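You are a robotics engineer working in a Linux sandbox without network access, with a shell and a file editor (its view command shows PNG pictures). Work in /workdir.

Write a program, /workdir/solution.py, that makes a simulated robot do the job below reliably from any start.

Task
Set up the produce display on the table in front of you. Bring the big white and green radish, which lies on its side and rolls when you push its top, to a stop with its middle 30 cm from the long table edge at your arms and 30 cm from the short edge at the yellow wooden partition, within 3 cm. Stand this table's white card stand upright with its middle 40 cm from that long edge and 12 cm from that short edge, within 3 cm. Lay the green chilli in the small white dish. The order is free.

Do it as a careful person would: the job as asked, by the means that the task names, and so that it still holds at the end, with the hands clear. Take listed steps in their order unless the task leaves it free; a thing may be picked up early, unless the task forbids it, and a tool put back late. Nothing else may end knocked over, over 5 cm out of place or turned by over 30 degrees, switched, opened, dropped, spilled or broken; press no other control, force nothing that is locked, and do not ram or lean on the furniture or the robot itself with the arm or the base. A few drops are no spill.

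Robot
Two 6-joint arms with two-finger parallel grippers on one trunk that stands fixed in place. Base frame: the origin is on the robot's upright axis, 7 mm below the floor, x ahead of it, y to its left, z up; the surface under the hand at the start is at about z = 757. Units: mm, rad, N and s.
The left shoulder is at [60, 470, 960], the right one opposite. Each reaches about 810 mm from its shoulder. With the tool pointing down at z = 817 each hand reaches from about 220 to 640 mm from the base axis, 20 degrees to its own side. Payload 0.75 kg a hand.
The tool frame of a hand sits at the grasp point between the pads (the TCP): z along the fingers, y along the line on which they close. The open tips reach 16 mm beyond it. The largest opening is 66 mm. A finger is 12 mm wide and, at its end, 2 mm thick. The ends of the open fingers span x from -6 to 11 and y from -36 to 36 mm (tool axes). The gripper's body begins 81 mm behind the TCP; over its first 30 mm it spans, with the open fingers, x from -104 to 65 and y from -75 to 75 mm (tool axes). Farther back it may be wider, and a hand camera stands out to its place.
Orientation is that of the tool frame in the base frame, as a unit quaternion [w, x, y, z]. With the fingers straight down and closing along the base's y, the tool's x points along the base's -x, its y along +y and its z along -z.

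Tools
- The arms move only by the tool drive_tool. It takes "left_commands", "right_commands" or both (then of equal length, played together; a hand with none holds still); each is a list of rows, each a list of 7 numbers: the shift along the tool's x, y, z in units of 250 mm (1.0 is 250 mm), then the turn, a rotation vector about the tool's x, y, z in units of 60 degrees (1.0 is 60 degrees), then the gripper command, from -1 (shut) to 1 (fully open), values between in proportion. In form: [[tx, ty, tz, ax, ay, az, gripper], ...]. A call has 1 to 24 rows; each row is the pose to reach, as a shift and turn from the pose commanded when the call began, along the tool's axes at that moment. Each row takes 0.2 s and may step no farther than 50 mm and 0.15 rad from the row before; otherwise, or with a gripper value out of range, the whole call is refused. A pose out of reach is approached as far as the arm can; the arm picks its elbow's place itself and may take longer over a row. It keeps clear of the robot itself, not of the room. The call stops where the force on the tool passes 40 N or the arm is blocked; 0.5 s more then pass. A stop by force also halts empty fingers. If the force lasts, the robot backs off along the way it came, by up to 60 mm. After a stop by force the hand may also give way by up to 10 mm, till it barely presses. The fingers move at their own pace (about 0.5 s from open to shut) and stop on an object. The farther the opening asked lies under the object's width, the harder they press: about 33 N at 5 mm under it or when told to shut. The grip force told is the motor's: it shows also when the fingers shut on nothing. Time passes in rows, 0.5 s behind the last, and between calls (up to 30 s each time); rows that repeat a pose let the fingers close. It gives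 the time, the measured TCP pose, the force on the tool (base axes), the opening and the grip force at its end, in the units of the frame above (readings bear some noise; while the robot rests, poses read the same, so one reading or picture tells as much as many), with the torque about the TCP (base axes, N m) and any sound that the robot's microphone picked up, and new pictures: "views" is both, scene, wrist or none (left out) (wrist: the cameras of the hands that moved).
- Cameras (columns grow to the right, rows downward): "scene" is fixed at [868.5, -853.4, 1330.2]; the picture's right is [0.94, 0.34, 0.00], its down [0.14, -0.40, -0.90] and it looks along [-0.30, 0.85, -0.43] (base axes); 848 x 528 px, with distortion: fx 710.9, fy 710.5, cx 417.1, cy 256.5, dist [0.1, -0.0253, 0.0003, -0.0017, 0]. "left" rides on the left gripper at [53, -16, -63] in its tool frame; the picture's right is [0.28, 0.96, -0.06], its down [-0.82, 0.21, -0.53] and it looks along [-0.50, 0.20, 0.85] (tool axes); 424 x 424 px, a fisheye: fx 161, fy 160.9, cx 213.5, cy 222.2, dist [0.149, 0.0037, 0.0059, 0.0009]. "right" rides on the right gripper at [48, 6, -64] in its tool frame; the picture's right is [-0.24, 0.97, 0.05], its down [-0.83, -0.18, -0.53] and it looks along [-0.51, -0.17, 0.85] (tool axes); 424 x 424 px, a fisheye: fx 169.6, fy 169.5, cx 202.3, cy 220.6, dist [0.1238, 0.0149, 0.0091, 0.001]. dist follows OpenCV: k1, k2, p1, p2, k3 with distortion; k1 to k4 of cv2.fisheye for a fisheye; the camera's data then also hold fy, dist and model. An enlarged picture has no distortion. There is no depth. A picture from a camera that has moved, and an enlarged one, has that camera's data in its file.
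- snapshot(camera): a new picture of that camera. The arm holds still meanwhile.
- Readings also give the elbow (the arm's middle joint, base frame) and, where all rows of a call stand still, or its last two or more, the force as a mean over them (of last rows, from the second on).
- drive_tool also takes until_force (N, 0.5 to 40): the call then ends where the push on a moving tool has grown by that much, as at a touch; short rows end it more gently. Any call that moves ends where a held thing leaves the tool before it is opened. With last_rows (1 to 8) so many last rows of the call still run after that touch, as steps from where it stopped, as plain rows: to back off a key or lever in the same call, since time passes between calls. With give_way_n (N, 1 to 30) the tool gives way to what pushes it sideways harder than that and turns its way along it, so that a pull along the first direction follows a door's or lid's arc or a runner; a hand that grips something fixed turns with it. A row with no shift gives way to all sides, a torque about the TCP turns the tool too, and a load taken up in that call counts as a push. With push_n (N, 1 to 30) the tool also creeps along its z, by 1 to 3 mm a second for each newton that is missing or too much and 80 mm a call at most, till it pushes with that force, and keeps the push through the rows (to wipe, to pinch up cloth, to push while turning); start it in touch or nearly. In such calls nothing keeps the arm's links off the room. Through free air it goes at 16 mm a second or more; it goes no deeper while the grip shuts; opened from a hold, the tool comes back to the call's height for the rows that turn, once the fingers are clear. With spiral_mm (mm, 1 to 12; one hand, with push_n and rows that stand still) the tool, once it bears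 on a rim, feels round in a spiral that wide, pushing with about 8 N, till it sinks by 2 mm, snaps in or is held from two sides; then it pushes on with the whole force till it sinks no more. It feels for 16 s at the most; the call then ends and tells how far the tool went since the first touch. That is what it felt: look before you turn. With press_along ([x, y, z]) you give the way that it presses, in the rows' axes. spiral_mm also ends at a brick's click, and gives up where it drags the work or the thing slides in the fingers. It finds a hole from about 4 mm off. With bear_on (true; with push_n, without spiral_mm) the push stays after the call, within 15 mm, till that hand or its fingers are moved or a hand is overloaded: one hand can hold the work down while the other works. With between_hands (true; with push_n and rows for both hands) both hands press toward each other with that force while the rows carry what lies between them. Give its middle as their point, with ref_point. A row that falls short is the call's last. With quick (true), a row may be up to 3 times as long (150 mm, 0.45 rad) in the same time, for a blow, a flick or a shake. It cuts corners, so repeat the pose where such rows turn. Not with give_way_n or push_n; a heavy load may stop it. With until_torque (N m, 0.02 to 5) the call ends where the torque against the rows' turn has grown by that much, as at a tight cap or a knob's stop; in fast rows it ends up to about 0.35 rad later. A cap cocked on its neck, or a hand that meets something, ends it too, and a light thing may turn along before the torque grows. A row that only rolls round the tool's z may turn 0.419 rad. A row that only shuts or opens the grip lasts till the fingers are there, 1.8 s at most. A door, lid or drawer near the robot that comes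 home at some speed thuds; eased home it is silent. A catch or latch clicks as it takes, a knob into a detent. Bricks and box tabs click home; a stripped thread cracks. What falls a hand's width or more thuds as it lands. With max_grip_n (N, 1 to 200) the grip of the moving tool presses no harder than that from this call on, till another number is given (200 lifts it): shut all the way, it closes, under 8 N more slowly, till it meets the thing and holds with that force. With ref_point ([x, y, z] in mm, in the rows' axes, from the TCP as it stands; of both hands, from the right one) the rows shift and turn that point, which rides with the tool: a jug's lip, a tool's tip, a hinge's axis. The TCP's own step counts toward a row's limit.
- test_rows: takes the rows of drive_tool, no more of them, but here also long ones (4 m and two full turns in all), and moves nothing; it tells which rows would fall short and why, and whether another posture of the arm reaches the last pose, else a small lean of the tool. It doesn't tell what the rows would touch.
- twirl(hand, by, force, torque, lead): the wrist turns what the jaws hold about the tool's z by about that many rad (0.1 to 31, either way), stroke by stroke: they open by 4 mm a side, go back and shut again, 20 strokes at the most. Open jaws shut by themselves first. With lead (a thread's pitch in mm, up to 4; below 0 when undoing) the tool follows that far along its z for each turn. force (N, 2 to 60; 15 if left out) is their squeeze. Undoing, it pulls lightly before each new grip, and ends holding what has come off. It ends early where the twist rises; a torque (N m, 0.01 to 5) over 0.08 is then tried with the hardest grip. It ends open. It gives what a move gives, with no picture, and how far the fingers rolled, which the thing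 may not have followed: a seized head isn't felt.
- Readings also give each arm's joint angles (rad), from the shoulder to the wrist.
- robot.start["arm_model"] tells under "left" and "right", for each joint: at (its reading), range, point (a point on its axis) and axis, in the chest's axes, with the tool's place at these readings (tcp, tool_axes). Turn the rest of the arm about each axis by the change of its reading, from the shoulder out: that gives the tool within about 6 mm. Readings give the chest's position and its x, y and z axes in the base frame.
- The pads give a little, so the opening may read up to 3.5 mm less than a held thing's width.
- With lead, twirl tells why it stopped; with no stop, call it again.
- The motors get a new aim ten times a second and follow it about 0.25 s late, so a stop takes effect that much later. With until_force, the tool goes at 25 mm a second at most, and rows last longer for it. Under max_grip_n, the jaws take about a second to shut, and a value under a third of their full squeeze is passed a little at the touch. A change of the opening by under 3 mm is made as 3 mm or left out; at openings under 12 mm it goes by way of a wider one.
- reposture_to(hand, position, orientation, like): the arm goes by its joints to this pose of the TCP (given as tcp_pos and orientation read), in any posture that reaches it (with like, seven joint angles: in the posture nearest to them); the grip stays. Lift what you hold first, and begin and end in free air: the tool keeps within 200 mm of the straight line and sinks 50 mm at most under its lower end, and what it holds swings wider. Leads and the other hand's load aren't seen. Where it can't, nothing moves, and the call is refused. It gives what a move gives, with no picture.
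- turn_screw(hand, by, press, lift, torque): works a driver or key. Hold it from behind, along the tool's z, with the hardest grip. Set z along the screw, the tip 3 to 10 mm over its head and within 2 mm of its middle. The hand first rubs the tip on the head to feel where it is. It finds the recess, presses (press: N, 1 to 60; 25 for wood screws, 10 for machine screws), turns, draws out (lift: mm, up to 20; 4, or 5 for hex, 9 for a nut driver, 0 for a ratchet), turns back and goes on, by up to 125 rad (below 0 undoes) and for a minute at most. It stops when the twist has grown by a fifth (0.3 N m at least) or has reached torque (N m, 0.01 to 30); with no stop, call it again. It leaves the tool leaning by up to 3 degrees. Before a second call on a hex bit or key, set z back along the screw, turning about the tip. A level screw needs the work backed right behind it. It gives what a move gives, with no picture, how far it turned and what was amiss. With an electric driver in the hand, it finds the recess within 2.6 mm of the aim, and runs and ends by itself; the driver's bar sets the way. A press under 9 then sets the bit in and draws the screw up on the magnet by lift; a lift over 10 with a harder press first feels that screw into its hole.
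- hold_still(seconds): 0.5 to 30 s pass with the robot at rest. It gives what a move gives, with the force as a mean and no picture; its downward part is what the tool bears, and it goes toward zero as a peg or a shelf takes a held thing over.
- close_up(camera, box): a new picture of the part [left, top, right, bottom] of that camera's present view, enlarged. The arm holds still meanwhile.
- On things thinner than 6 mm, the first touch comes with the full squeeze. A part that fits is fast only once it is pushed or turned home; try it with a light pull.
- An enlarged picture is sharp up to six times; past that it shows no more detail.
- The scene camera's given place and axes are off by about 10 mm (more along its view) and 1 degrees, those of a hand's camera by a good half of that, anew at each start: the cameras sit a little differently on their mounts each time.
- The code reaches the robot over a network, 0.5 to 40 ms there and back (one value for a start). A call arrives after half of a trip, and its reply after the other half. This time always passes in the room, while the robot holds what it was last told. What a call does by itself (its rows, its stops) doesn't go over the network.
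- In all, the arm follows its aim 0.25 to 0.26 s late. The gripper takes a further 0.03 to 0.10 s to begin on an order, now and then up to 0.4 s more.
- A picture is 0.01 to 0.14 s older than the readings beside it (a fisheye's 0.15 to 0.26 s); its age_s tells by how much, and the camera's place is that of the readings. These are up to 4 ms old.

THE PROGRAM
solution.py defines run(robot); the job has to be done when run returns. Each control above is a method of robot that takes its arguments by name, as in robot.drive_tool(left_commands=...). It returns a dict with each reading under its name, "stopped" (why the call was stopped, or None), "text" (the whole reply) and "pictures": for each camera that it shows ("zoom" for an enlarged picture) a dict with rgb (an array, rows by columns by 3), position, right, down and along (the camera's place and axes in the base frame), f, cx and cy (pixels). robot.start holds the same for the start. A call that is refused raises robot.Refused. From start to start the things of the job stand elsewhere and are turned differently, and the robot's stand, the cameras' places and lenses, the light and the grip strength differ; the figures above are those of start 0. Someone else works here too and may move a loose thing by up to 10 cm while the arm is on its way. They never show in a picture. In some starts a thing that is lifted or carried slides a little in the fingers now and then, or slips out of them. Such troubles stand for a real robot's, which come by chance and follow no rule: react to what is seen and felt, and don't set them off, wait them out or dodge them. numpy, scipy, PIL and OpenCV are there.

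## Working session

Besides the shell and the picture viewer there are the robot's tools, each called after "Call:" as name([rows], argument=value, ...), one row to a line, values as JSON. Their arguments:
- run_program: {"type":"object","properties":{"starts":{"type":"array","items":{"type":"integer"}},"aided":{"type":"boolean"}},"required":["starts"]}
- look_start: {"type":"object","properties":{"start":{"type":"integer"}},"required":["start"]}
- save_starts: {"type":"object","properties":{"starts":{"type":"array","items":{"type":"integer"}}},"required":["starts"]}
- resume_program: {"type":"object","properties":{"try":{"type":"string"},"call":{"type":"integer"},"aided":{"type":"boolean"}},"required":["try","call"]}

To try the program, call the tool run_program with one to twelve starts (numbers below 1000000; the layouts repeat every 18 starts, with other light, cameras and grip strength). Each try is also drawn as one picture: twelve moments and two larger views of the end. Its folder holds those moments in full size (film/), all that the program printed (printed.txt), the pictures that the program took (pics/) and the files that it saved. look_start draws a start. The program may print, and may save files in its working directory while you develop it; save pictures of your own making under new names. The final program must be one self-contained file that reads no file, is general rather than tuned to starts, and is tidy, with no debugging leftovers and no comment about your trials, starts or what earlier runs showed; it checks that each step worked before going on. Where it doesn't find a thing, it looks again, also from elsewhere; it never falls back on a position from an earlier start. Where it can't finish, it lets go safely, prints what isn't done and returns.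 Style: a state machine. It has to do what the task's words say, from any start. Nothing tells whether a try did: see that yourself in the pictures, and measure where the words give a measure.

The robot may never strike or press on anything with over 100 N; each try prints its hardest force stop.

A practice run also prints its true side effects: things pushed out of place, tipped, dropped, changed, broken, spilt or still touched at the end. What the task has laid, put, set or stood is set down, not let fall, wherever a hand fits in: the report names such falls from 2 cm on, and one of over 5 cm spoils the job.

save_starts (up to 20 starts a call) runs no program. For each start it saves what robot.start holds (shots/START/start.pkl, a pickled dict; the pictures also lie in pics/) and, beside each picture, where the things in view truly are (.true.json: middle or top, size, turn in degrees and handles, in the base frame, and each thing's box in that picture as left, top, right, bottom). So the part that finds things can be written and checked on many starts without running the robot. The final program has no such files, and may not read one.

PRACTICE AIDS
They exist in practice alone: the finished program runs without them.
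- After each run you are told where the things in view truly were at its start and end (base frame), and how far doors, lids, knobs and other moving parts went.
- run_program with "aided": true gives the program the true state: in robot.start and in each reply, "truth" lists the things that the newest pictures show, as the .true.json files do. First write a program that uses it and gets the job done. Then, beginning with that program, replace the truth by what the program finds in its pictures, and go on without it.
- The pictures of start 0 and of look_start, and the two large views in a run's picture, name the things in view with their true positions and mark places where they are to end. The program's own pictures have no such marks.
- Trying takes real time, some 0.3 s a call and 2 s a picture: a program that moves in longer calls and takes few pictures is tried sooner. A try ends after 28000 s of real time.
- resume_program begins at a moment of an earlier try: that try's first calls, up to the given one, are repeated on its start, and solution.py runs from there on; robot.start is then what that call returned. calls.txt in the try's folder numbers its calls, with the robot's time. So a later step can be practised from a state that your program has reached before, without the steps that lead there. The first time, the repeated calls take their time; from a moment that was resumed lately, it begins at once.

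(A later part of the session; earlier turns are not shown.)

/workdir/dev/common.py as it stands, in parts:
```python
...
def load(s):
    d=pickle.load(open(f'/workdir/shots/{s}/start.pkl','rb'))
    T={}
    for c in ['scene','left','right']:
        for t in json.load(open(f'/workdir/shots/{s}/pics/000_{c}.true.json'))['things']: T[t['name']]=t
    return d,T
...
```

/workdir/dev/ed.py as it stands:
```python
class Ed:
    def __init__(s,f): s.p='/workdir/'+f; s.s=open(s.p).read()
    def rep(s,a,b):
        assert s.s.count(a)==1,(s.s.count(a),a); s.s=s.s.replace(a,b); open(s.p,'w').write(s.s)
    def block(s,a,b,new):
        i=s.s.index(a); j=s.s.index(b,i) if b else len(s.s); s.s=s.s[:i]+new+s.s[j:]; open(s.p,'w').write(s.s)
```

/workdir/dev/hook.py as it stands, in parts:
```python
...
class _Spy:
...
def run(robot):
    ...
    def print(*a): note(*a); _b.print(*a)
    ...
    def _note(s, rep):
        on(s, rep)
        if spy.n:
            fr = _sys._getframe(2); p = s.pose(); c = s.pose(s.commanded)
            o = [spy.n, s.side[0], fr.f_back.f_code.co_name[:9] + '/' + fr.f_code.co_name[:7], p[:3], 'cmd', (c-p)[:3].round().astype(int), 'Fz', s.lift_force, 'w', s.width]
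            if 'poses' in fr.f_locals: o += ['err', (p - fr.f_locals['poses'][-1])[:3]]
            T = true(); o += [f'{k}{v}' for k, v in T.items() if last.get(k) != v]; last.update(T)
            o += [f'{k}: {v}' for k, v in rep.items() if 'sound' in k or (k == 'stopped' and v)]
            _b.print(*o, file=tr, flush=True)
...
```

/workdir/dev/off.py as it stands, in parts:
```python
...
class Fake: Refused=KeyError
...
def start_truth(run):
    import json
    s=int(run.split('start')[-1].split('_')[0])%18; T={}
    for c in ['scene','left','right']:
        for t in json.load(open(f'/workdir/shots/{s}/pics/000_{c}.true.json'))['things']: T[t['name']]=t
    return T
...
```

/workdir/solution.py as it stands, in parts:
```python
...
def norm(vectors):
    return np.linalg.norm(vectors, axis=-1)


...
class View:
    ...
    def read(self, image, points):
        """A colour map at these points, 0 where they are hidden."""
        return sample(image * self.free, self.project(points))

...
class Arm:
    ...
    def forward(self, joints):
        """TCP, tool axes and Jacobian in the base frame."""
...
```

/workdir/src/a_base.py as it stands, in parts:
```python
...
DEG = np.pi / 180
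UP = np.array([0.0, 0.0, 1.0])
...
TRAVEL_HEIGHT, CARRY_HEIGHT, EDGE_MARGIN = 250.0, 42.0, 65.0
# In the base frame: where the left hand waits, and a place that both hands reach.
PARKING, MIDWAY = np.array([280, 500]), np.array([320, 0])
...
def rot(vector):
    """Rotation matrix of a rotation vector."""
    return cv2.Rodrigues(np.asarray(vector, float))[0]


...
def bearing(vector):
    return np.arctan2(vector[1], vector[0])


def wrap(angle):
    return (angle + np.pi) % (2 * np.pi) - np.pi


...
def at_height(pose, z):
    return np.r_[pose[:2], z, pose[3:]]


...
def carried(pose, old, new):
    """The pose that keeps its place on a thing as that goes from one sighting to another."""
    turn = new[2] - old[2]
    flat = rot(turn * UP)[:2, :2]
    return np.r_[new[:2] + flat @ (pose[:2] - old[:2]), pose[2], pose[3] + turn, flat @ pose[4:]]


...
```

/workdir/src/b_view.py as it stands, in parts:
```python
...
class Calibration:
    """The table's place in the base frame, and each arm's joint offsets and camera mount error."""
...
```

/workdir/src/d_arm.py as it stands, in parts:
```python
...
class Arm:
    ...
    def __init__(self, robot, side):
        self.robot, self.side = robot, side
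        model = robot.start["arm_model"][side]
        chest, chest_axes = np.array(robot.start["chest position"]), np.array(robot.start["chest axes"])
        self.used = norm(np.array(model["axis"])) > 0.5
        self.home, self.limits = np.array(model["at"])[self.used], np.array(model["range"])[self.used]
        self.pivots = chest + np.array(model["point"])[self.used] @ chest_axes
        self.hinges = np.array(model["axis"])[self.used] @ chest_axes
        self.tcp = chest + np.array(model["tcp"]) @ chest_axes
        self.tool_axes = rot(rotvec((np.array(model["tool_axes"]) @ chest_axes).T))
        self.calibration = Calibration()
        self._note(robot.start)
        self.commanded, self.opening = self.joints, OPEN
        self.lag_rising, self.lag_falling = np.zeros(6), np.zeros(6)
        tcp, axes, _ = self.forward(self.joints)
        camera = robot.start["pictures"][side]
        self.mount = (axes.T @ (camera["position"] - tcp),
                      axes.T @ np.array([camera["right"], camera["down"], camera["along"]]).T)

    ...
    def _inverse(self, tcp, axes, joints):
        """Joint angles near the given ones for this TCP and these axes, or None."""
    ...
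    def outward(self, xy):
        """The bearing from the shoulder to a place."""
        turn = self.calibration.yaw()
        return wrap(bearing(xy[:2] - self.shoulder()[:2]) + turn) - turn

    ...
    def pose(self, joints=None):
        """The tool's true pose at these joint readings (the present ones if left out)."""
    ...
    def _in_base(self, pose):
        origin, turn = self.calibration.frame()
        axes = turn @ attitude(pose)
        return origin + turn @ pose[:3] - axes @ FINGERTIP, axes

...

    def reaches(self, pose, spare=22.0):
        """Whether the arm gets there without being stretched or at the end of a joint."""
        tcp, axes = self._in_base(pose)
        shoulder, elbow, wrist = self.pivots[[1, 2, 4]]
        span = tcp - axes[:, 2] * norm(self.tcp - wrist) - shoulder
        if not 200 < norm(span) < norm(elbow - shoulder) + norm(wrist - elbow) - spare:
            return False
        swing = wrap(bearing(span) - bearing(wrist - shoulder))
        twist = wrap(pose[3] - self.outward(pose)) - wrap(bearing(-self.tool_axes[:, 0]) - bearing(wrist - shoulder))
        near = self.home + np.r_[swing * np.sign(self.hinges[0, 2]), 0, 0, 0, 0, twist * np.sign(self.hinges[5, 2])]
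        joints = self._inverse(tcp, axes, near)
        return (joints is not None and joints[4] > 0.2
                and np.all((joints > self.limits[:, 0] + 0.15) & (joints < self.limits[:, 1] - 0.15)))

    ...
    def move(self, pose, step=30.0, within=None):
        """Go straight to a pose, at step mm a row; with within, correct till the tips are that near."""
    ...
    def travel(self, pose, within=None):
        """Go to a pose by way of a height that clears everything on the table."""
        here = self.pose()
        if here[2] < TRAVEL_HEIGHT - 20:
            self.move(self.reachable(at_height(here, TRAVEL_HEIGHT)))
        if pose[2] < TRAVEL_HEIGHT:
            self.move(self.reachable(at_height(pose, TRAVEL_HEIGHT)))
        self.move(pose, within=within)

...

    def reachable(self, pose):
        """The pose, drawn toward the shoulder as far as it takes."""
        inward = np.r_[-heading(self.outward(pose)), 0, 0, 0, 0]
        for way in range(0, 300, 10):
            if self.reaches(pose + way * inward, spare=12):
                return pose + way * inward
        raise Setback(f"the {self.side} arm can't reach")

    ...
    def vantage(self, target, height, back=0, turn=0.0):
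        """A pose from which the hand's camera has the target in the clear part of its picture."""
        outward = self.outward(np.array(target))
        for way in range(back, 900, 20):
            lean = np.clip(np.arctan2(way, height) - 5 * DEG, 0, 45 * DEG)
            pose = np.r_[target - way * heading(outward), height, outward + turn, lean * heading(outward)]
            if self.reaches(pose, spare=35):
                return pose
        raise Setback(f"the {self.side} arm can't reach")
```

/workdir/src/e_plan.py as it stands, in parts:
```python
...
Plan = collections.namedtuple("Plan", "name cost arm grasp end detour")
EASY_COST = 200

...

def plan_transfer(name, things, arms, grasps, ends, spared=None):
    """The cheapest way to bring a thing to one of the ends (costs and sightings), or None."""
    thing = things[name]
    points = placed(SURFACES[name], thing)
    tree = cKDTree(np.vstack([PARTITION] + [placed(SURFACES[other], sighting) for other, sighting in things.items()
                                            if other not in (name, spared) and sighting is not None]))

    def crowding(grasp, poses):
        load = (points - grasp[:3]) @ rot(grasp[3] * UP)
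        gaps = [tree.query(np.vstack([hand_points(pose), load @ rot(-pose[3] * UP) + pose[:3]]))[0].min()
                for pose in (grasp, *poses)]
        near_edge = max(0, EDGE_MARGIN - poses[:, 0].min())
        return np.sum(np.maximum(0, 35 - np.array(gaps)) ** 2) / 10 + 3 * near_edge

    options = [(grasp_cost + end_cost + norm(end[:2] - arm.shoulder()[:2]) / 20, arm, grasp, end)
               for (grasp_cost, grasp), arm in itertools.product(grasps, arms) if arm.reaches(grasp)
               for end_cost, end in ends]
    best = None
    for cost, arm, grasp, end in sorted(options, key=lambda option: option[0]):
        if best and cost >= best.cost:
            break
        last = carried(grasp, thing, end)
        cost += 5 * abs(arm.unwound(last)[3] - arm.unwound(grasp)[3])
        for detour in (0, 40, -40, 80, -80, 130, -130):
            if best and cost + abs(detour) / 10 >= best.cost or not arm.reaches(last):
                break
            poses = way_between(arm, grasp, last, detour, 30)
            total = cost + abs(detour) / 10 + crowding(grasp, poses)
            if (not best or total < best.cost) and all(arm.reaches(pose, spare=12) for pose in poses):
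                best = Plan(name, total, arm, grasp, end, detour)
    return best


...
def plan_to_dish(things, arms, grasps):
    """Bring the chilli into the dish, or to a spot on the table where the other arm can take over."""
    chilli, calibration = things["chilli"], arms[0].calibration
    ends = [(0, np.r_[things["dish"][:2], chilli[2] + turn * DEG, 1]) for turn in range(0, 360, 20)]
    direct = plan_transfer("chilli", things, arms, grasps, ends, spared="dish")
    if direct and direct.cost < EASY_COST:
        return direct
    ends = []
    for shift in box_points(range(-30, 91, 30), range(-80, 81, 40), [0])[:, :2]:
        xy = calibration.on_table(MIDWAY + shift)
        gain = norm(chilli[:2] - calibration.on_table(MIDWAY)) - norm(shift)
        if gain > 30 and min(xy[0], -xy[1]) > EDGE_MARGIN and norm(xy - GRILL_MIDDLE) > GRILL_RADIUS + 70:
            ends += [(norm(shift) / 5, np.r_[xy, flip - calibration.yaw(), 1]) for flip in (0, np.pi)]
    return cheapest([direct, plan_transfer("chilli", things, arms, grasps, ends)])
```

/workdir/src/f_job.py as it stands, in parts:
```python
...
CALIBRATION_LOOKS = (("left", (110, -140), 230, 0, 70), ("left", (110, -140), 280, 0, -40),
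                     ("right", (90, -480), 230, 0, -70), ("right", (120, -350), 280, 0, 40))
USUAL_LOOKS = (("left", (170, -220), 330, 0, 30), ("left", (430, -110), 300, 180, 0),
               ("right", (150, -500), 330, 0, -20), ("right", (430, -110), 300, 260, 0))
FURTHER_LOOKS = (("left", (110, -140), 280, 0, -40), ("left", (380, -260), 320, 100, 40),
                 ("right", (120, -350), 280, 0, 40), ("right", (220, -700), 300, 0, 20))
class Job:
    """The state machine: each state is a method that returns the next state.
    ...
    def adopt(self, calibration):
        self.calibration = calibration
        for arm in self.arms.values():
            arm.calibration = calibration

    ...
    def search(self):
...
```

View /workdir/runs/018_start10990/film.png

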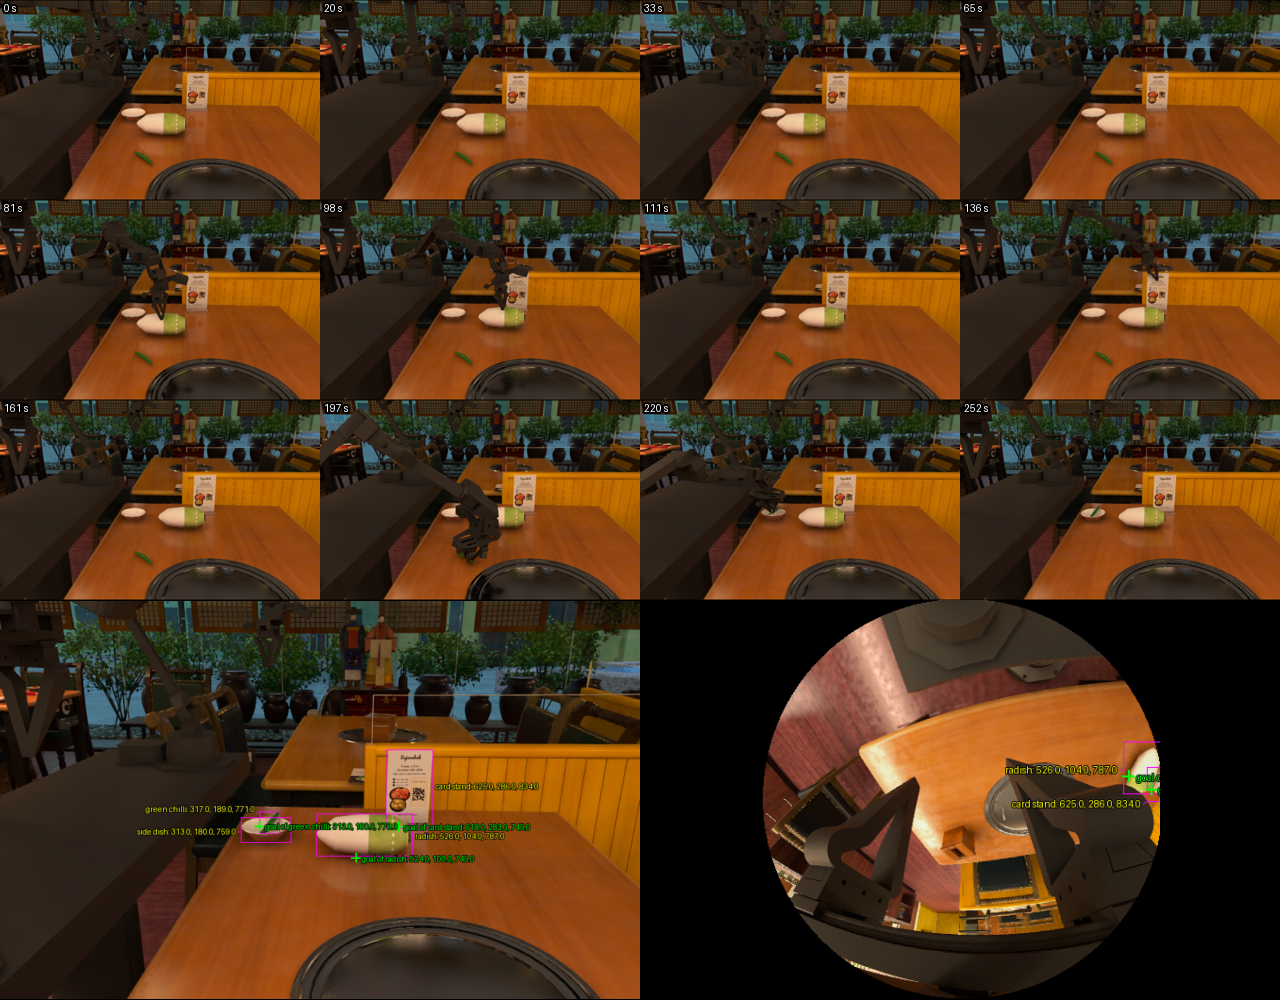

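```bash
cd /workdir && cat src/*.py dev/hook.py > solution.py
```

```text
(no output)
```

Call:
run_program(starts=[10990], aided=true)

```text
start 10990: the program ran to its end; ended at 249 s after 147 calls; force stops 3, the hardest at 40 N; side effects: none; picture: runs/019_start10990/film.png
truly, at the start (base frame, mm): radish middle [452.0, 30.0, 787.0], turned 2.0 degrees; table two inner end top [622.0, 138.0, 745.0], turned -178.0 degrees; card stand middle [594.0, 320.0, 834.0], turned 8.0 degrees; green chilli middle [416.0, -162.0, 751.0], turned -46.0 degrees; side dish middle [313.0, 184.0, 759.0], turned -161.0 degrees
truly, at the end (base frame, mm): radish middle [526.0, 104.0, 787.0], turned 1.0 degrees; table two inner end top [622.0, 138.0, 745.0], turned -178.0 degrees; card stand middle [623.0, 285.0, 834.0], turned 7.0 degrees; green chilli middle [319.0, 193.0, 771.0], turned -107.0 degrees; side dish middle [313.0, 184.0, 759.0], turned -161.0 degrees
Setback in lay_chilli: stopped in row 3 (right hand): the force on the tool passed its limit at 40 N (the readings are from after the stop); the commanded pose is now the measured one
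Done: the radish is 4 mm from its place.
Done: the card is 2 mm from its place.
Done: the chilli is 16 mm from its place.
```

```bash
cd /workdir && sed -n '/ chilli right cost/,$p' runs/019_start10990/trace.txt | cut -c1-200 | head -60
```

```text
[92 165s]     chilli right cost 152 yaw 133 pitch 28 roll 0 detour 0 [19.6 -8.9] [  86.1 -213.2]
[92 165s] > take_chilli
93 r move/_follow [ 224.7 -592.4  250.2] cmd [ 1  0 -3] Fz -7.6 w 43.9 err [0.2 2.  0.2]
94 r move/_follow [ 225.2 -593.5  124.2] cmd [-3 -2 -9] Fz 6.1 w 43.9 err [0.8 0.9 2.7]
95 r look/picture [ 225.2 -593.5  124.2] cmd [-3 -2 -9] Fz 6.5 w 43.9
96 r move/_follow [ 203.9 -573.7   55.1] cmd [-5 -2 -8] Fz 5.2 w 43.9 err [ 0.3 -0.3 -0.1]
97 r look/picture [ 203.4 -574.    54.5] cmd [-4 -1 -8] Fz 5.0 w 43.9
98 r move/_follow [ 197.6 -567.1   41.6] cmd [-3 -3 -8] Fz 5.8 w 43.9 err [-1.4  0.9 -0.4]
99 r move/_follow [ 196.9 -566.7   16.3] cmd [-2 -4 -8] Fz 4.8 w 43.9 err [-2.1  1.3  0.3]
100 r touch_dow/nudge [ 196.4 -566.9   13.2] cmd [-1 -4 -8] Fz 5.9 w 43.9 err [1.1 4.2 7.8]
101 r touch_dow/nudge [ 196.6 -566.8   10.5] cmd [-1 -4 -8] Fz 5.3 w 43.9 err [1.4 4.3 8.1]
102 r touch_dow/nudge [ 196.2 -567.1    6.6] cmd [-1 -4 -7] Fz 6.5 w 43.9 err [0.9 4.  7.3]
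103 r touch_dow/nudge [ 196.5 -567.     6.5] cmd [ -1  -4 -10] Fz 9.0 w 43.7 err [ 1.3  4.1 10.2]
104 r touch_dow/nudge [ 196.7 -566.9    6.4] cmd [ -2  -4 -13] Fz 13.1 w 43.0 err [ 1.5  4.2 13.1]
105 r lift_off/ease [ 196.4 -567.1    6.3] cmd [ 0 -1  0] Fz 3.5 w 43.7
106 r lift_off/nudge [ 196.4 -567.2    6.3] cmd [ 1 -1  1] Fz 0.7 w 43.7 err [-0.5  1.  -1.1]
107 r lift_off/nudge [ 196.4 -567.2    6.3] cmd [ 0 -1  3] Fz 0.8 w 43.7 err [-0.5  1.  -2.5]
108 r lift_off/nudge [ 196.1 -567.2    6.3] cmd [ 1 -1  4] Fz -1.2 w 44.2 err [-0.7  1.  -4.1]
109 r lift_off/nudge [ 196.1 -567.2    6.3] cmd [ 1 -1  6] Fz -3.3 w 44.2 err [-0.8  1.  -5.6]
110 r lift_off/nudge [ 194.8 -568.2    6.6] cmd [2 0 7] Fz -4.5 w 43.9 err [-2.1  0.  -6.7]
111 r lift_off/nudge [ 194.2 -568.4    6.7] cmd [3 0 8] Fz -4.5 w 43.9 err [-2.6 -0.2 -8.1]
112 r lift_off/nudge [ 193.9 -568.1    6.7] cmd [ 3  0 10] Fz -6.2 w 43.9 err [-3.   0.1 -9.6]
113 r lift_off/nudge [ 193.6 -568.1    6.8] cmd [ 3  0 11] Fz -7.3 w 43.9 err [ -3.3   0.1 -11. ]
114 r lift_off/nudge [ 192.7 -568.7    6.9] cmd [ 4  0 12] Fz -7.9 w 43.9 err [ -4.2  -0.5 -12.5]
115 r lift_off/nudge [ 192.3 -568.9    6.9] cmd [ 5  1 14] Fz -9.6 w 43.9 err [ -4.5  -0.7 -14. ]
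116 r lift_off/nudge [ 192.4 -568.6    9.2] cmd [ 4  0 13] Fz -9.4 w 43.9 err [ -4.5  -0.3 -13.2]
117 r take_hold/grip [ 191.5 -568.6   10.1] cmd [ 5  0 12] Fz -2.2 w 13.9
118 r take_hold/grip [ 191.5 -568.6   10.1] cmd [ 5  0 12] Fz -2.6 w 13.9
119 r move/_follow [ 188.6 -569.3   38.5] cmd [ 5  0 14] Fz -8.4 w 13.9 err [-2.9 -0.7 -7.3] h[182, -558, 35, -49, 1]
[119 200s] > carry_chilli
120 r move/_follow [ 184.9 -528.8   46.7] cmd [ 3  2 12] Fz -6.7 w 13.9 err [ 0.  -1.8  1. ] h[180, -515, 42, -56, 2]
121 r move/_follow [ 168.7 -487.    44.8] cmd [ 5  3 14] Fz -6.4 w 13.9 err [-2.2 -0.9 -0.9] h[166, -474, 39, -64, 6]
122 r move/_follow [ 157.6 -444.5   46.6] cmd [ 1  1 -6] Fz 4.3 w 13.9 err [0.8 0.5 0.8] h[156, -431, 41, -71, 6]
123 r move/_follow [ 142.5 -404.5   44.7] cmd [ 1  1 -5] Fz 3.4 w 13.9 err [-0.2 -0.5 -1.1] h[143, -390, 38, -79, 7]
124 r move/_follow [ 130.  -363.7   45.8] cmd [-1  2 -5] Fz 4.1 w 13.9 err [ 1.4 -0.6  0. ] h[133, -349, 40, -86, 6]
125 r move/_follow [ 113.1 -322.    45.4] cmd [ 0  2 -4] Fz 3.8 w 13.9 err [-1.4  0.  -0.4] h[118, -306, 40, -94, 6]
126 r move/_follow [ 100.7 -281.8   45.5] cmd [-2  2 -5] Fz 3.1 w 13.9 err [ 0.2 -0.8 -0.3] h[108, -266, 40, -102, 4]
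127 r move/_follow [  86.4 -239.8   45. ] cmd [-2  1 -4] Fz 2.4 w 13.9 err [ 0.1  0.2 -0.8] h[95, -224, 40, -108, 3]
[127 216s] > lay_chilli
128 r look/picture [  86.4 -239.8   45. ] cmd [-2  1 -4] Fz 3.1 w 13.9
129 r move/_follow [  89.7 -215.    42. ] cmd [-3  0 -6] Fz 4.3 w 13.9 err [0.9 0.7 1.2] h[99, -199, 36, -109, 3] d[93, -208, 15, -163, 1]
130 r look/picture [  89.7 -215.    42. ] cmd [-3  0 -6] Fz 2.9 w 13.9
131 r move/_follow [  89.2 -214.9   33.6] cmd [-2  2 -8] Fz 5.3 w 13.9 err [-0.6 -1.9  1.9] h[98, -199, 31, -109, 4] d[94, -207, 16, -163, 4]
132 r lay_chill/grip [  88.6 -215.5   27.2] cmd [-2  3 -1] Fz 1.1 w 33.8 h[99, -199, 26, -109, 14] d[93, -208, 14, -163, 0]
133 r move/_follow [  87.8 -218.1   34.4] cmd [ -7 -10  57] Fz 1.7 w 33.8 err [  7.3  15.6 -37.9] stopped: stopped in row 3 (right hand): the force on the tool passed its limit at 40 N (the readings a
[133 222s]     {'ra': [296, -299, -1, 104], 'di': [86, -210, 5, 103], 'ca': [398, -122, 5, 99], 'ch': [88, -206, 72, 100]}
[133 222s]     true {'r': [303, -296, 42, -1, 0], 'c': [406, -118, 89, 5, 0], 'h': [99, -199, 26, -109, 14], 'd': [93, -208, 14, -163, 0]}
[133 222s] Setback in lay_chilli: stopped in row 3 (right hand): the force on the tool passed its limit at 40 N (the readings are from after the stop); the commanded pose is now the measured one
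[133 222s] > let_go
134 r let_go/ease [  88.  -218.6   33.6] cmd [-1  1  1] Fz 3.6 w 33.8
135 r let_go/grip [  88.  -217.2   34.3] cmd [-1 -1  0] Fz 3.3 w 43.9
136 r move/_follow [  85.5 -223.    40.1] cmd [-3 -4 70] Fz 3.3 w 43.9 err [  1.6   3.3 -54.2] stopped: stopped in row 4 (right hand): the force on the tool passed its limit at 40 N (the readings are 
[136 226s] > check
137 r move/_follow [  80.2 -233.6   54. ] cmd [-15 -33 234] Fz 1.9 w 66.0 err [  15.1   35.  -196. ] stopped: stopped in row 3 (right hand): the force on the tool passed its limit at 40 N (the reading
138 r move/_follow [  61.4 -277.   259.2] cmd [-1  0 28] Fz -10.2 w 66.0 err [1.6 2.3 9.2]
139 r move/_follow [ 226.4 -353.8  289.7] cmd [-1 -3 23] Fz 7.0 w 66.0 err [  2.4   1.1 -10.3]
140 r pictures/picture [ 226.4 -353.8  289.7] cmd [-1 -3 23] Fz 3.3 w 66.0
141 r move/_follow [  20.2 -894.3  342.8] cmd [ 0  1 17] Fz -8.5 w 66.0 err [-2.  -2.   2.8]
142 r move/_follow [  20.  -895.3  343.6] cmd [ 0  2 17] Fz -10.4 w 66.0 err [-2.2 -3.1  3.6]
143 l move/_follow [ 170.  -217.8  329.3] cmd [-1 -2  0] Fz -13.5 w 66.0 err [ 0.   2.2 -0.7]
```

```bash
cd /workdir && python - <<'E'
exec(open('dev/ed.py').read())
e=Ed('dev/hook.py')
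e.rep("""            if 'poses' in fr.f_locals: o""","""            tcp, axes, _ = s.forward(s.joints); sh, el, wr = s.pivots[[1, 2, 4]]
            o += ['F', round(norm(np.array(rep[s.side + '_ft_force']))), 'spare', round(norm(el - sh) + norm(wr - el) - norm(tcp - axes[:, 2] * norm(s.tcp - wr) - sh))]
            if 'poses' in fr.f_locals and fr.f_code.co_name != 'nudge': o""")
E
cat src/*.py dev/hook.py > solution.py; cat dev/t2.py
```

```text
exec(open('/workdir/dev/off.py').read())
rng=np.random.default_rng(int(sys.argv[2]) if len(sys.argv)>2 else 0); J=float(sys.argv[1]) if len(sys.argv)>1 else 0
for s in range(18):
    T=start_truth(f'start{s}'); r=Fake(); r.start=pickle.load(open(f'/workdir/shots/{s}/start.pkl','rb'))
    t=T['table two inner end']; a=(t['yaw']%360-180)*DEG; o=np.array(t['top'])+rot(a*UP)@[-400+6.5,265+3.5,0.]
    j=Job(r); c=Calibration([o[0],o[1],a]); c.values[2]=o[2]; j.adopt(c)
    j.things={n:np.r_[in_table(T,n)[:2]-[6.5,3.5],wrap(in_table(T,n)[2]),1.0] for n in NAMES}
    out=[s]
    for n in ('radish','card','chilli'):
        t0=time.time(); j.things[n][:2]+=J*heading(rng.uniform(0,7))
        p=j.plan_for(n)
        if p is None: out+=['|',n,'NONE',j.things[n][:2]]; continue
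        g=p.grasp; out+=['|',p.arm.side[0],'c%d'%p.cost,'yaw%d'%(p.arm.unwound(g)[3]/DEG),'p%d'%round(g[4:]@heading(g[3])/DEG),'r%d'%round(g[4:]@heading(g[3]+np.pi/2)/DEG),'o%d'%norm(g[:2]-j.things[n][:2]),'d%d'%p.detour,'%.1fs'%(time.time()-t0)]
        j.things[n]=p.end.copy()
        if n=='chilli' and j.miss(n)>1:
            t0=time.time();q=j.plan_for(n); out+=['relay',p.end[:2].round(),q.arm.side[0],norm(q.end[:2]-j.things['dish'][:2])<1,'c%d'%q.cost,'%.1fs'%(time.time()-t0)]
    print(*out)
```

Call:
run_program(starts=[10990,9152,5476], aided=true)

```text
start 10990: the program ran to its end; ended at 359 s after 217 calls; force stops 1, the hardest at 40 N; side effects: none; picture: runs/020_start10990/film.png
truly, at the start (base frame, mm): radish middle [452.0, 30.0, 787.0], turned 2.0 degrees; table two inner end top [622.0, 138.0, 745.0], turned -178.0 degrees; card stand middle [594.0, 320.0, 834.0], turned 8.0 degrees; green chilli middle [416.0, -162.0, 751.0], turned -46.0 degrees; side dish middle [313.0, 184.0, 759.0], turned -161.0 degrees
truly, at the end (base frame, mm): radish middle [524.0, 103.0, 787.0], turned 2.0 degrees; table two inner end top [622.0, 138.0, 745.0], turned -178.0 degrees; card stand middle [625.0, 283.0, 834.0], turned 7.0 degrees; green chilli middle [319.0, 203.0, 771.0], turned -90.0 degrees; side dish middle [316.0, 191.0, 759.0], turned -162.0 degrees
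Setback in lay_chilli: the right arm can't reach
Setback in lay_chilli: stopped in row 3 (right hand): the force on the tool passed its limit at 40 N (the readings are from after the stop); the commanded pose is now the measured one
Done: the radish is 6 mm from its place.
Done: the card is 4 mm from its place.
Done: the chilli is 19 mm from its place.

start 9152: the program ran to its end; ended at 326 s after 200 calls; force stops 0; side effects: none; picture: runs/020_start9152/film.png
truly, at the start (base frame, mm): radish middle [470.0, -60.0, 794.0], turned 13.0 degrees; table two inner end top [659.0, 120.0, 753.0], turned 179.0 degrees; card stand middle [730.0, 257.0, 839.0], turned 5.0 degrees; green chilli middle [409.0, -220.0, 759.0], turned -132.0 degrees; side dish middle [334.0, 225.0, 766.0], turned 110.0 degrees
truly, at the end (base frame, mm): radish middle [563.0, 89.0, 794.0], turned 12.0 degrees; table two inner end top [659.0, 120.0, 753.0], turned 179.0 degrees; card stand middle [669.0, 269.0, 839.0], turned 4.0 degrees; green chilli middle [346.0, 225.0, 777.0], turned 171.0 degrees; side dish middle [334.0, 225.0, 766.0], turned 110.0 degrees
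Done: the radish is 2 mm from its place.
Done: the card is 2 mm from its place.
Done: the chilli is 18 mm from its place.

start 5476: the program ran to its end; ended at 250 s after 138 calls; force stops 0; side effects: none; picture: runs/020_start5476/film.png
truly, at the start (base frame, mm): radish middle [430.0, 4.0, 797.0], turned 1.0 degrees; table two inner end top [637.0, 64.0, 756.0], turned -179.0 degrees; card stand middle [644.0, 256.0, 849.0], turned 7.0 degrees; green chilli middle [310.0, -161.0, 763.0], turned 122.0 degrees; side dish middle [378.0, 214.0, 770.0], turned 63.0 degrees
truly, at the end (base frame, mm): radish middle [542.0, 32.0, 797.0], turned 1.0 degrees; table two inner end top [637.0, 64.0, 756.0], turned -179.0 degrees; card stand middle [643.0, 212.0, 849.0], turned 6.0 degrees; green chilli middle [383.0, 201.0, 781.0], turned 121.0 degrees; side dish middle [378.0, 214.0, 770.0], turned 63.0 degrees
Done: the radish is 3 mm from its place.
Done: the card is 2 mm from its place.
Done: the chilli is 17 mm from its place.
```

```bash
cd /workdir && sed -n '/> lay_chilli/,$p' runs/020_start10990/trace.txt | cut -c1-150 | head -20; cat > dev/force.py <<'E'
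import re,glob,sys,numpy as np
D=[]
for f in glob.glob('/workdir/runs/'+sys.argv[1]+'/trace.txt'):
    for l in open(f):
        m=re.search(r' F (\d+) spare (-?\d+)',l)
        if m and '_follow' in l: D.append((int(m[2]),int(m[1])))
D=np.array(D)
for a,b in zip([0,10,15,20,25,30,40,60,100],[10,15,20,25,30,40,60,100,500]):
    x=D[(D[:,0]>=a)&(D[:,0]<b),1]
    if len(x): print(a,b,len(x),'mean',x.mean().round(1),'max',x.max())
E
python dev/force.py '020*'
```

```text
[130 216s] > lay_chilli
131 r look/picture [  86.5 -240.    43.5] cmd [-2  2 -4] Fz 1.8 w 13.9 F 34 spare 30
132 r move/_follow [  88.9 -215.8   38.4] cmd [-3  1 -4] Fz 2.8 w 13.9 F 37 spare 7 err [ 0.5 -0.1 -0.5] h[98, -200, 33, -109, 5] d[96, -198, 14, -162
133 r look/picture [  88.9 -215.8   38.4] cmd [-3  1 -4] Fz 3.6 w 13.9 F 37 spare 7
[133 219s]     {'ra': [294, -300, -1, 103], 'di': [88, -202, -1, 102], 'ca': [400, -124, 5, 99], 'ch': [87, -207, 71, 100]}
[133 219s]     true {'r': [301, -297, 42, 0, 0], 'c': [408, -120, 89, 5, 0], 'h': [98, -200, 33, -109, 5], 'd': [96, -198, 14, -162, 0]}
[133 219s] Setback in lay_chilli: the right arm can't reach
[133 219s] > let_go
134 r move/_follow [  88.7 -216.    38.5] cmd [-4  2 -4] Fz 3.3 w 13.9 F 37 spare 7 err [ 0.3 -0.3 -0.4] h[98, -201, 33, -109, 5]
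135 r move/_follow [  85.2 -241.1   37.7] cmd [ 3  5 23] Fz -7.4 w 13.9 F 38 spare 30 err [-1.3 -1.5 -6.2] h[94, -226, 33, -109, 6] d[96, -200, 14, -1
136 r move/_follow [ 100.9 -280.1   44.1] cmd [ 3  4 22] Fz -6.9 w 13.9 F 31 spare 50 err [0.3 0.6 0.2] h[109, -265, 39, -102, 7]
137 r move/_follow [ 114.2 -322.2   45.5] cmd [ 3  3 19] Fz -7.5 w 13.9 F 28 spare 71 err [-0.4 -0.4  1.6] h[120, -307, 40, -94, 8] d[97, -201, 14, -1
138 r move/_follow [ 129.5 -362.1   45.4] cmd [ 3  2 17] Fz -8.5 w 13.9 F 25 spare 85 err [0.8 0.7 1.5] h[133, -347, 40, -87, 8]
139 r move/_follow [ 142.9 -403.4   44.3] cmd [ 3  2 16] Fz -8.2 w 13.9 F 24 spare 94 err [0.1 0.5 0.4] h[145, -389, 39, -79, 9]
140 r move/_follow [ 156.4 -444.7   44.1] cmd [ 3  1 15] Fz -8.1 w 13.9 F 21 spare 102 err [-0.5  0.3  0.2] h[156, -431, 39, -72, 9]
141 r move/_follow [ 169.9 -485.9   44.5] cmd [ 4  1 13] Fz -7.3 w 13.9 F 14 spare 106 err [-1.   0.1  0.5] h[168, -473, 39, -64, 8]
142 r move/_follow [ 185.9 -526.7   44.9] cmd [ 2 -1 -4] Fz 2.7 w 13.9 F 20 spare 102 err [0.8 0.3 1. ] h[181, -515, 39, -56, 7]
143 r move/_follow [ 194.  -566.8   43.9] cmd [ 1 -3 -4] Fz 3.1 w 13.9 F 21 spare 98 err [ 0.5  1.5 -0. ] h[188, -556, 39, -49, 5]
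144 r move/_follow [ 195.6 -567.    16. ] cmd [ 1 -1 -5] Fz 5.0 w 13.9 F 15 spare 97 err [ 1.6 -0.2  1. ] h[189, -556, 11, -49, 5]
145 r touch_dow/nudge [ 195.9 -566.5   14. ] cmd [ 0 -2 -6] Fz 6.0 w 13.9 F 11 spare 97 h[189, -555, 9, -49, 4]
0 10 5 mean 31.0 max 37
15 20 12 mean 23.2 max 39
20 25 10 mean 20.4 max 32
25 30 6 mean 17.5 max 35
30 40 20 mean 23.0 max 38
40 60 56 mean 17.9 max 31
60 100 48 mean 17.2 max 29
100 500 116 mean 13.6 max 24
```

```bash
cd /workdir && python - <<'E'
exec(open('dev/ed.py').read())
e=Ed('src/d_arm.py')
e.rep('''    def reaches(self, pose, spare=22.0):
        """Whether the arm gets there without being stretched or at the end of a joint."""
        tcp, axes = self._in_base(pose)
        shoulder, elbow, wrist = self.pivots[[1, 2, 4]]
        span = tcp - axes[:, 2] * norm(self.tcp - wrist) - shoulder
        if not 200 < norm(span) < norm(elbow - shoulder) + norm(wrist - elbow) - spare:
            return False
        swing = wrap(bearing(span) - bearing(wrist - shoulder))
        twist = wrap(pose[3] - self.outward(pose)) - wrap(bearing(-self.tool_axes[:, 0]) - bearing(wrist - shoulder))
        near = self.home + np.r_[swing * np.sign(self.hinges[0, 2]), 0, 0, 0, 0, twist * np.sign(self.hinges[5, 2])]
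        joints = self._inverse(tcp, axes, near)
''','''    def _span(self, pose):
        """The way from the shoulder to the wrist."""
        tcp, axes = self._in_base(pose)
        return tcp - axes[:, 2] * norm(self.tcp - self.pivots[4]) - self.pivots[1]

    def spare(self, pose):
        """How much farther the arm could stretch."""
        return self.length - norm(self._span(pose))

    def reaches(self, pose, spare=22.0):
        """Whether the arm gets there without being stretched or at the end of a joint."""
        span, at_home = self._span(pose), bearing(self.pivots[4] - self.pivots[1])
        if not 200 < norm(span) < self.length - spare:
            return False
        swing = wrap(bearing(span) - at_home)
        twist = wrap(pose[3] - self.outward(pose)) - wrap(bearing(-self.tool_axes[:, 0]) - at_home)
        near = self.home + np.r_[swing * np.sign(self.hinges[0, 2]), 0, 0, 0, 0, twist * np.sign(self.hinges[5, 2])]
        joints = self._inverse(*self._in_base(pose), near)
''')
e.rep('''        self.hinges = np.array(model["axis"])[self.used] @ chest_axes
''','''        self.hinges = np.array(model["axis"])[self.used] @ chest_axes
        self.length = norm(np.diff(self.pivots[[1, 2, 4]], axis=0)).sum()
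''')
e=Ed('dev/t2.py')
e.rep("'d%d'%p.detour,'%.1fs'%(time.time()-t0)]","'d%d'%p.detour,'S%d/%d'%(p.arm.spare(g),p.arm.spare(carried(g,j.things[n],p.end)))]")
E
python dev/t2.py
```

```text
0 | l c62 yaw0 p30 r-6 o5 d0 S53/35 | l c33 yaw6 p35 r0 o0 d0 S37/47 | r c33 yaw-4 p0 r0 o0 d0 S285/50 relay [  90. -338.] l True c20 1.0s
1 | l c62 yaw4 p30 r-6 o5 d0 S134/35 | l c32 yaw5 p30 r0 o0 d0 S46/35 | r c45 yaw59 p0 r0 o0 d0 S192/35 relay [  91. -364.] l True c19 0.8s
2 | l c27 yaw-9 p0 r0 o5 d0 S41/40 | l c27 yaw-2 p30 r0 o0 d0 S56/141 | r c32 yaw-66 p0 r0 o0 d0 S195/66 relay [ 104. -419.] l True c17 1.1s
3 | r c21 yaw0 p0 r0 o5 d0 S213/167 | r c31 yaw6 p30 r0 o0 d0 S43/33 | r c32 yaw122 p0 r0 o0 d80 S313/113
4 | l c62 yaw0 p30 r-6 o5 d0 S86/39 | l c31 yaw5 p30 r0 o0 d0 S62/45 | l c46 yaw-58 p28 r0 o0 d0 S25/290
5 | l c63 yaw0 p30 r-6 o5 d0 S22/28 | l c34 yaw6 p35 r0 o0 d0 S41/34 | r c34 yaw58 p10 r0 o0 d0 S213/25
6 | l c41 yaw0 p20 r0 o5 d0 S42/23 | l c31 yaw6 p30 r0 o0 d0 S27/59 | r c40 yaw29 p0 r0 o0 d-40 S237/51 relay [  86. -379.] l True c17 1.2s
7 | r c62 yaw6 p30 r6 o5 d0 S180/32 | l c27 yaw18 p30 r0 o0 d0 S28/104 | r c30 yaw36 p0 r0 o0 d0 S209/66 relay [ 146. -338.] l True c17 1.1s
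8 | l c100 yaw13 p40 r-12 o7 d0 S24/89 | l c39 yaw5 p45 r0 o0 d0 S32/93 | r c37 yaw48 p0 r0 o0 d0 S173/51 relay [  87. -394.] l True c18 1.0s
9 | l c49 yaw8 p20 r-6 o5 d0 S43/22 | l c31 yaw9 p30 r0 o0 d0 S104/44 | r c42 yaw13 p0 r0 o0 d0 S194/35 relay [  87. -381.] l True c41 2.2s
10 | l c32 yaw0 p10 r0 o5 d0 S32/30 | l c29 yaw6 p30 r0 o0 d0 S132/94 | r c152 yaw131 p28 r0 o21 d0 S105/24
11 | l c49 yaw9 p20 r-6 o5 d0 S39/26 | l c32 yaw6 p35 r0 o0 d0 S28/62 | r c64 yaw158 p28 r0 o0 d0 S28/31
12 | l c32 yaw15 p10 r0 o5 d0 S110/25 | l c28 yaw6 p30 r0 o0 d0 S43/109 | r c28 yaw190 p0 r0 o0 d0 S166/67 relay [  79. -384.] l True c16 1.0s
13 | r c48 yaw0 p20 r6 o5 d0 S89/35 | l c33 yaw6 p35 r0 o0 d0 S24/47 | l c34 yaw-58 p20 r0 o0 d0 S27/243
14 | l c32 yaw0 p10 r0 o5 d0 S87/27 | l c27 yaw6 p30 r0 o0 d0 S96/118 | r c32 yaw114 p0 r0 o0 d0 S112/67 relay [ 141. -333.] l True c17 0.9s
15 | l c48 yaw0 p20 r-6 o5 d0 S32/39 | l c30 yaw6 p30 r0 o0 d0 S93/73 | r c50 yaw149 p20 r0 o0 d0 S187/35
16 | l c48 yaw4 p20 r-6 o5 d0 S79/38 | l c52 yaw18 p55 r0 o0 d0 S27/96 | r c61 yaw94 p28 r0 o0 d0 S311/34
17 | l c41 yaw-11 p20 r0 o5 d0 S240/42 | l c37 yaw6 p40 r0 o0 d0 S26/53 | r c35 yaw29 p0 r0 o0 d0 S104/50 relay [  73. -476.] l True c17 0.9s
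```

```bash
cd /workdir && python - <<'E'
exec(open('dev/ed.py').read())
e=Ed('src/a_base.py')
e.rep('''# In the base frame: where the left hand waits''','''# Reach to keep in reserve: in a nearly straight arm, joint friction reads as a large force.
LEAST_SPARE, PLANNED_SPARE, EASY_SPARE = 12.0, 22.0, 50.0
# In the base frame: where the left hand waits''')
e=Ed('src/d_arm.py')
e.rep('def reaches(self, pose, spare=22.0):','def reaches(self, pose, spare=PLANNED_SPARE):')
e.rep('''            self.move(self.reachable(at_height(here, TRAVEL_HEIGHT)))''','''            self.move(self.reachable(at_height(here, TRAVEL_HEIGHT), EASY_SPARE))''')
e.rep('''            self.move(self.reachable(at_height(pose, TRAVEL_HEIGHT)))''','''            self.move(self.reachable(at_height(pose, TRAVEL_HEIGHT), EASY_SPARE))''')
e.rep('def reachable(self, pose):','def reachable(self, pose, spare=LEAST_SPARE):')
e.rep('self.reaches(pose + way * inward, spare=12)','self.reaches(pose + way * inward, spare)')
e.rep('self.reaches(pose, spare=35)','self.reaches(pose, EASY_SPARE)')
e=Ed('src/e_plan.py')
e.rep('arm.reaches(pose, spare=12)','arm.reaches(pose, LEAST_SPARE)')
e.rep('EASY_COST = 200','EASY_COST, RELAY_COST = 250, 40')
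e.rep('''def plan_transfer(''','''def strain(arm, pose):
    return max(0, EASY_SPARE - arm.spare(pose)) ** 2 / 8


def plan_transfer(''')
e.rep('''    options = [(grasp_cost + end_cost + norm(end[:2] - arm.shoulder()[:2]) / 20, arm, grasp, end)
               for (grasp_cost, grasp), arm in itertools.product(grasps, arms) if arm.reaches(grasp)
               for end_cost, end in ends]
''','''    holds = [(cost + strain(arm, grasp), arm, grasp)
             for (cost, grasp), arm in itertools.product(grasps, arms) if arm.reaches(grasp)]
    options = [(cost + end_cost + norm(end[:2] - arm.shoulder()[:2]) / 20, arm, grasp, end)
               for cost, arm, grasp in holds for end_cost, end in ends]
''')
e.rep('cost += 5 * abs(','cost += strain(arm, last) + 5 * abs(')
e.rep('''    if direct and direct.cost < EASY_COST:
        return direct
    ends = []
''','''    ends = []
''')
e.rep('ends += [(norm(shift) / 5, np.r_','ends += [(RELAY_COST + norm(shift) / 5, np.r_')
E
python dev/t2.py; python - <<'E'
import sys; sys.argv=['x']
exec(open('/workdir/dev/off.py').read())
for s in (0,3,8,17):
    T=start_truth(f'start{s}'); r=Fake(); r.start=pickle.load(open(f'/workdir/shots/{s}/start.pkl','rb'))
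    t=T['table two inner end']; a=(t['yaw']%360-180)*DEG; o=np.array(t['top'])+rot(a*UP)@[-400+6.5,265+3.5,0.]
    j=Job(r); c=Calibration([o[0],o[1],a]); c.values[2]=o[2]; j.adopt(c)
    for side,target,h,b,turn in CALIBRATION_LOOKS+USUAL_LOOKS+FURTHER_LOOKS:
        out=[]
        for EASY_SPARE in (35,50):
            try: p=j.arms[side].vantage(target,h,b,turn*DEG); out.append('%d/%d'%(norm(p[:2]-target),norm(p[4:])/DEG))
            except Setback: out.append('NO')
        print('>'.join(out),end='  ')
    print()
E
```

```text
0 | l c80 yaw0 p40 r-6 o5 d0 S71/57 | l c35 yaw6 p40 r0 o0 d0 S53/62 | r c73 yaw-4 p0 r0 o0 d0 S285/50 relay [  90. -338.] l True c20 1.4s
1 | l c80 yaw4 p40 r-6 o5 d0 S147/55 | l c33 yaw5 p35 r0 o0 d0 S62/50 | r c86 yaw59 p0 r0 o0 d0 S192/68 relay [  89. -404.] l True c43 1.6s
2 | l c30 yaw-9 p10 r0 o5 d0 S65/71 | l c27 yaw-2 p30 r0 o0 d0 S56/141 | r c72 yaw-66 p0 r0 o0 d0 S195/66 relay [ 104. -419.] l True c17 2.1s
3 | r c21 yaw0 p0 r0 o5 d0 S213/167 | r c34 yaw6 p40 r0 o0 d0 S67/56 | r c32 yaw122 p0 r0 o0 d80 S313/113
4 | l c76 yaw0 p30 r-6 o5 d0 S86/39 | l c32 yaw5 p35 r0 o0 d0 S77/59 | r c74 yaw121 p0 r0 o0 d0 S204/65 relay [  75. -327.] l True c20 1.9s
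5 | l c88 yaw0 p40 r-6 o5 d0 S41/50 | l c36 yaw6 p40 r0 o0 d0 S57/48 | r c44 yaw58 p20 r0 o0 d0 S250/61
6 | l c54 yaw0 p30 r0 o5 d0 S60/49 | l c34 yaw6 p40 r0 o0 d0 S58/89 | r c80 yaw29 p0 r0 o0 d-40 S237/51 relay [  86. -379.] l True c17 2.0s
7 | r c80 yaw6 p40 r6 o5 d0 S202/53 | l c30 yaw18 p40 r0 o0 d0 S52/124 | r c70 yaw36 p0 r0 o0 d0 S209/66 relay [ 146. -338.] l True c17 2.0s
8 | l c134 yaw14 p30 r-18 o9 d0 S38/91 | l c47 yaw5 p50 r0 o0 d0 S46/106 | r c77 yaw48 p0 r0 o0 d0 S173/51 relay [  87. -394.] l True c18 1.6s
9 | l c67 yaw8 p30 r-6 o5 d0 S53/43 | l c32 yaw9 p35 r0 o0 d0 S119/59 | r c82 yaw13 p0 r0 o0 d0 S194/67 relay [  83. -421.] l True c64 3.1s
10 | l c39 yaw0 p20 r0 o5 d0 S55/58 | l c29 yaw6 p30 r0 o0 d0 S132/94 | r c70 yaw-48 p0 r0 o0 d0 S133/67 relay [  87. -396.] l True c19 1.8s
11 | l c62 yaw-170 p-30 r6 o5 d0 S49/47 | l c39 yaw6 p45 r0 o0 d0 S58/90 | r c67 yaw-21 p28 r0 o0 d0 S130/47
12 | l c39 yaw15 p10 r-6 o5 d0 S135/48 | l c29 yaw6 p35 r0 o0 d0 S58/123 | r c68 yaw190 p0 r0 o0 d0 S166/67 relay [  79. -384.] l True c16 2.0s
13 | r c61 yaw0 p30 r6 o5 d0 S102/54 | l c39 yaw6 p45 r0 o0 d0 S49/74 | l c47 yaw-58 p28 r0 o0 d0 S55/270
14 | l c39 yaw0 p20 r0 o5 d0 S105/50 | l c27 yaw6 p30 r0 o0 d0 S96/118 | r c72 yaw114 p0 r0 o0 d0 S112/67 relay [ 141. -333.] l True c17 2.2s
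15 | l c61 yaw0 p30 r-6 o5 d0 S51/62 | l c30 yaw6 p30 r0 o0 d0 S93/73 | r c63 yaw149 p28 r0 o0 d0 S177/60
16 | l c56 yaw4 p30 r0 o5 d0 S72/45 | l c77 yaw18 p65 r0 o0 d0 S43/110 | r c74 yaw-85 p0 r0 o0 d0 S261/66 relay [  77. -374.] l True c21 2.3s
17 | l c47 yaw-11 p20 r0 o5 d0 S240/42 | l c47 yaw6 p50 r0 o0 d0 S55/83 | r c75 yaw29 p0 r0 o0 d0 S104/50 relay [  73. -476.] l True c17 1.7s
0/0>0/0  0/0>0/0  0/0>0/0  60/7>60/7  60/5>60/5  180/25>180/25  19/0>40/1  300/40>320/41  0/0>0/0  160/21>179/24  60/7>60/7  0/0>0/0  
160/29>160/29  180/27>200/30  0/0>0/0  0/0>0/0  260/33>280/35  419/44>440/44  0/0>0/0  260/35>260/35  180/27>200/30  419/45>439/45  0/0>0/0  0/0>0/0  
0/0>0/0  0/0>0/0  0/0>0/0  79/10>100/14  40/1>40/1  180/25>180/25  39/1>60/5  340/43>340/43  0/0>0/0  140/18>160/21  79/10>100/14  0/0>0/0  
0/0>0/0  0/0>0/0  40/4>40/4  140/21>140/21  20/0>39/1  180/25>180/25  79/8>99/11  400/45>400/45  0/0>0/0  160/21>160/21  140/21>140/21  0/0>19/0  
```

```bash
cd /workdir && cat src/*.py dev/hook.py > solution.py
```

```text
(no output)
```

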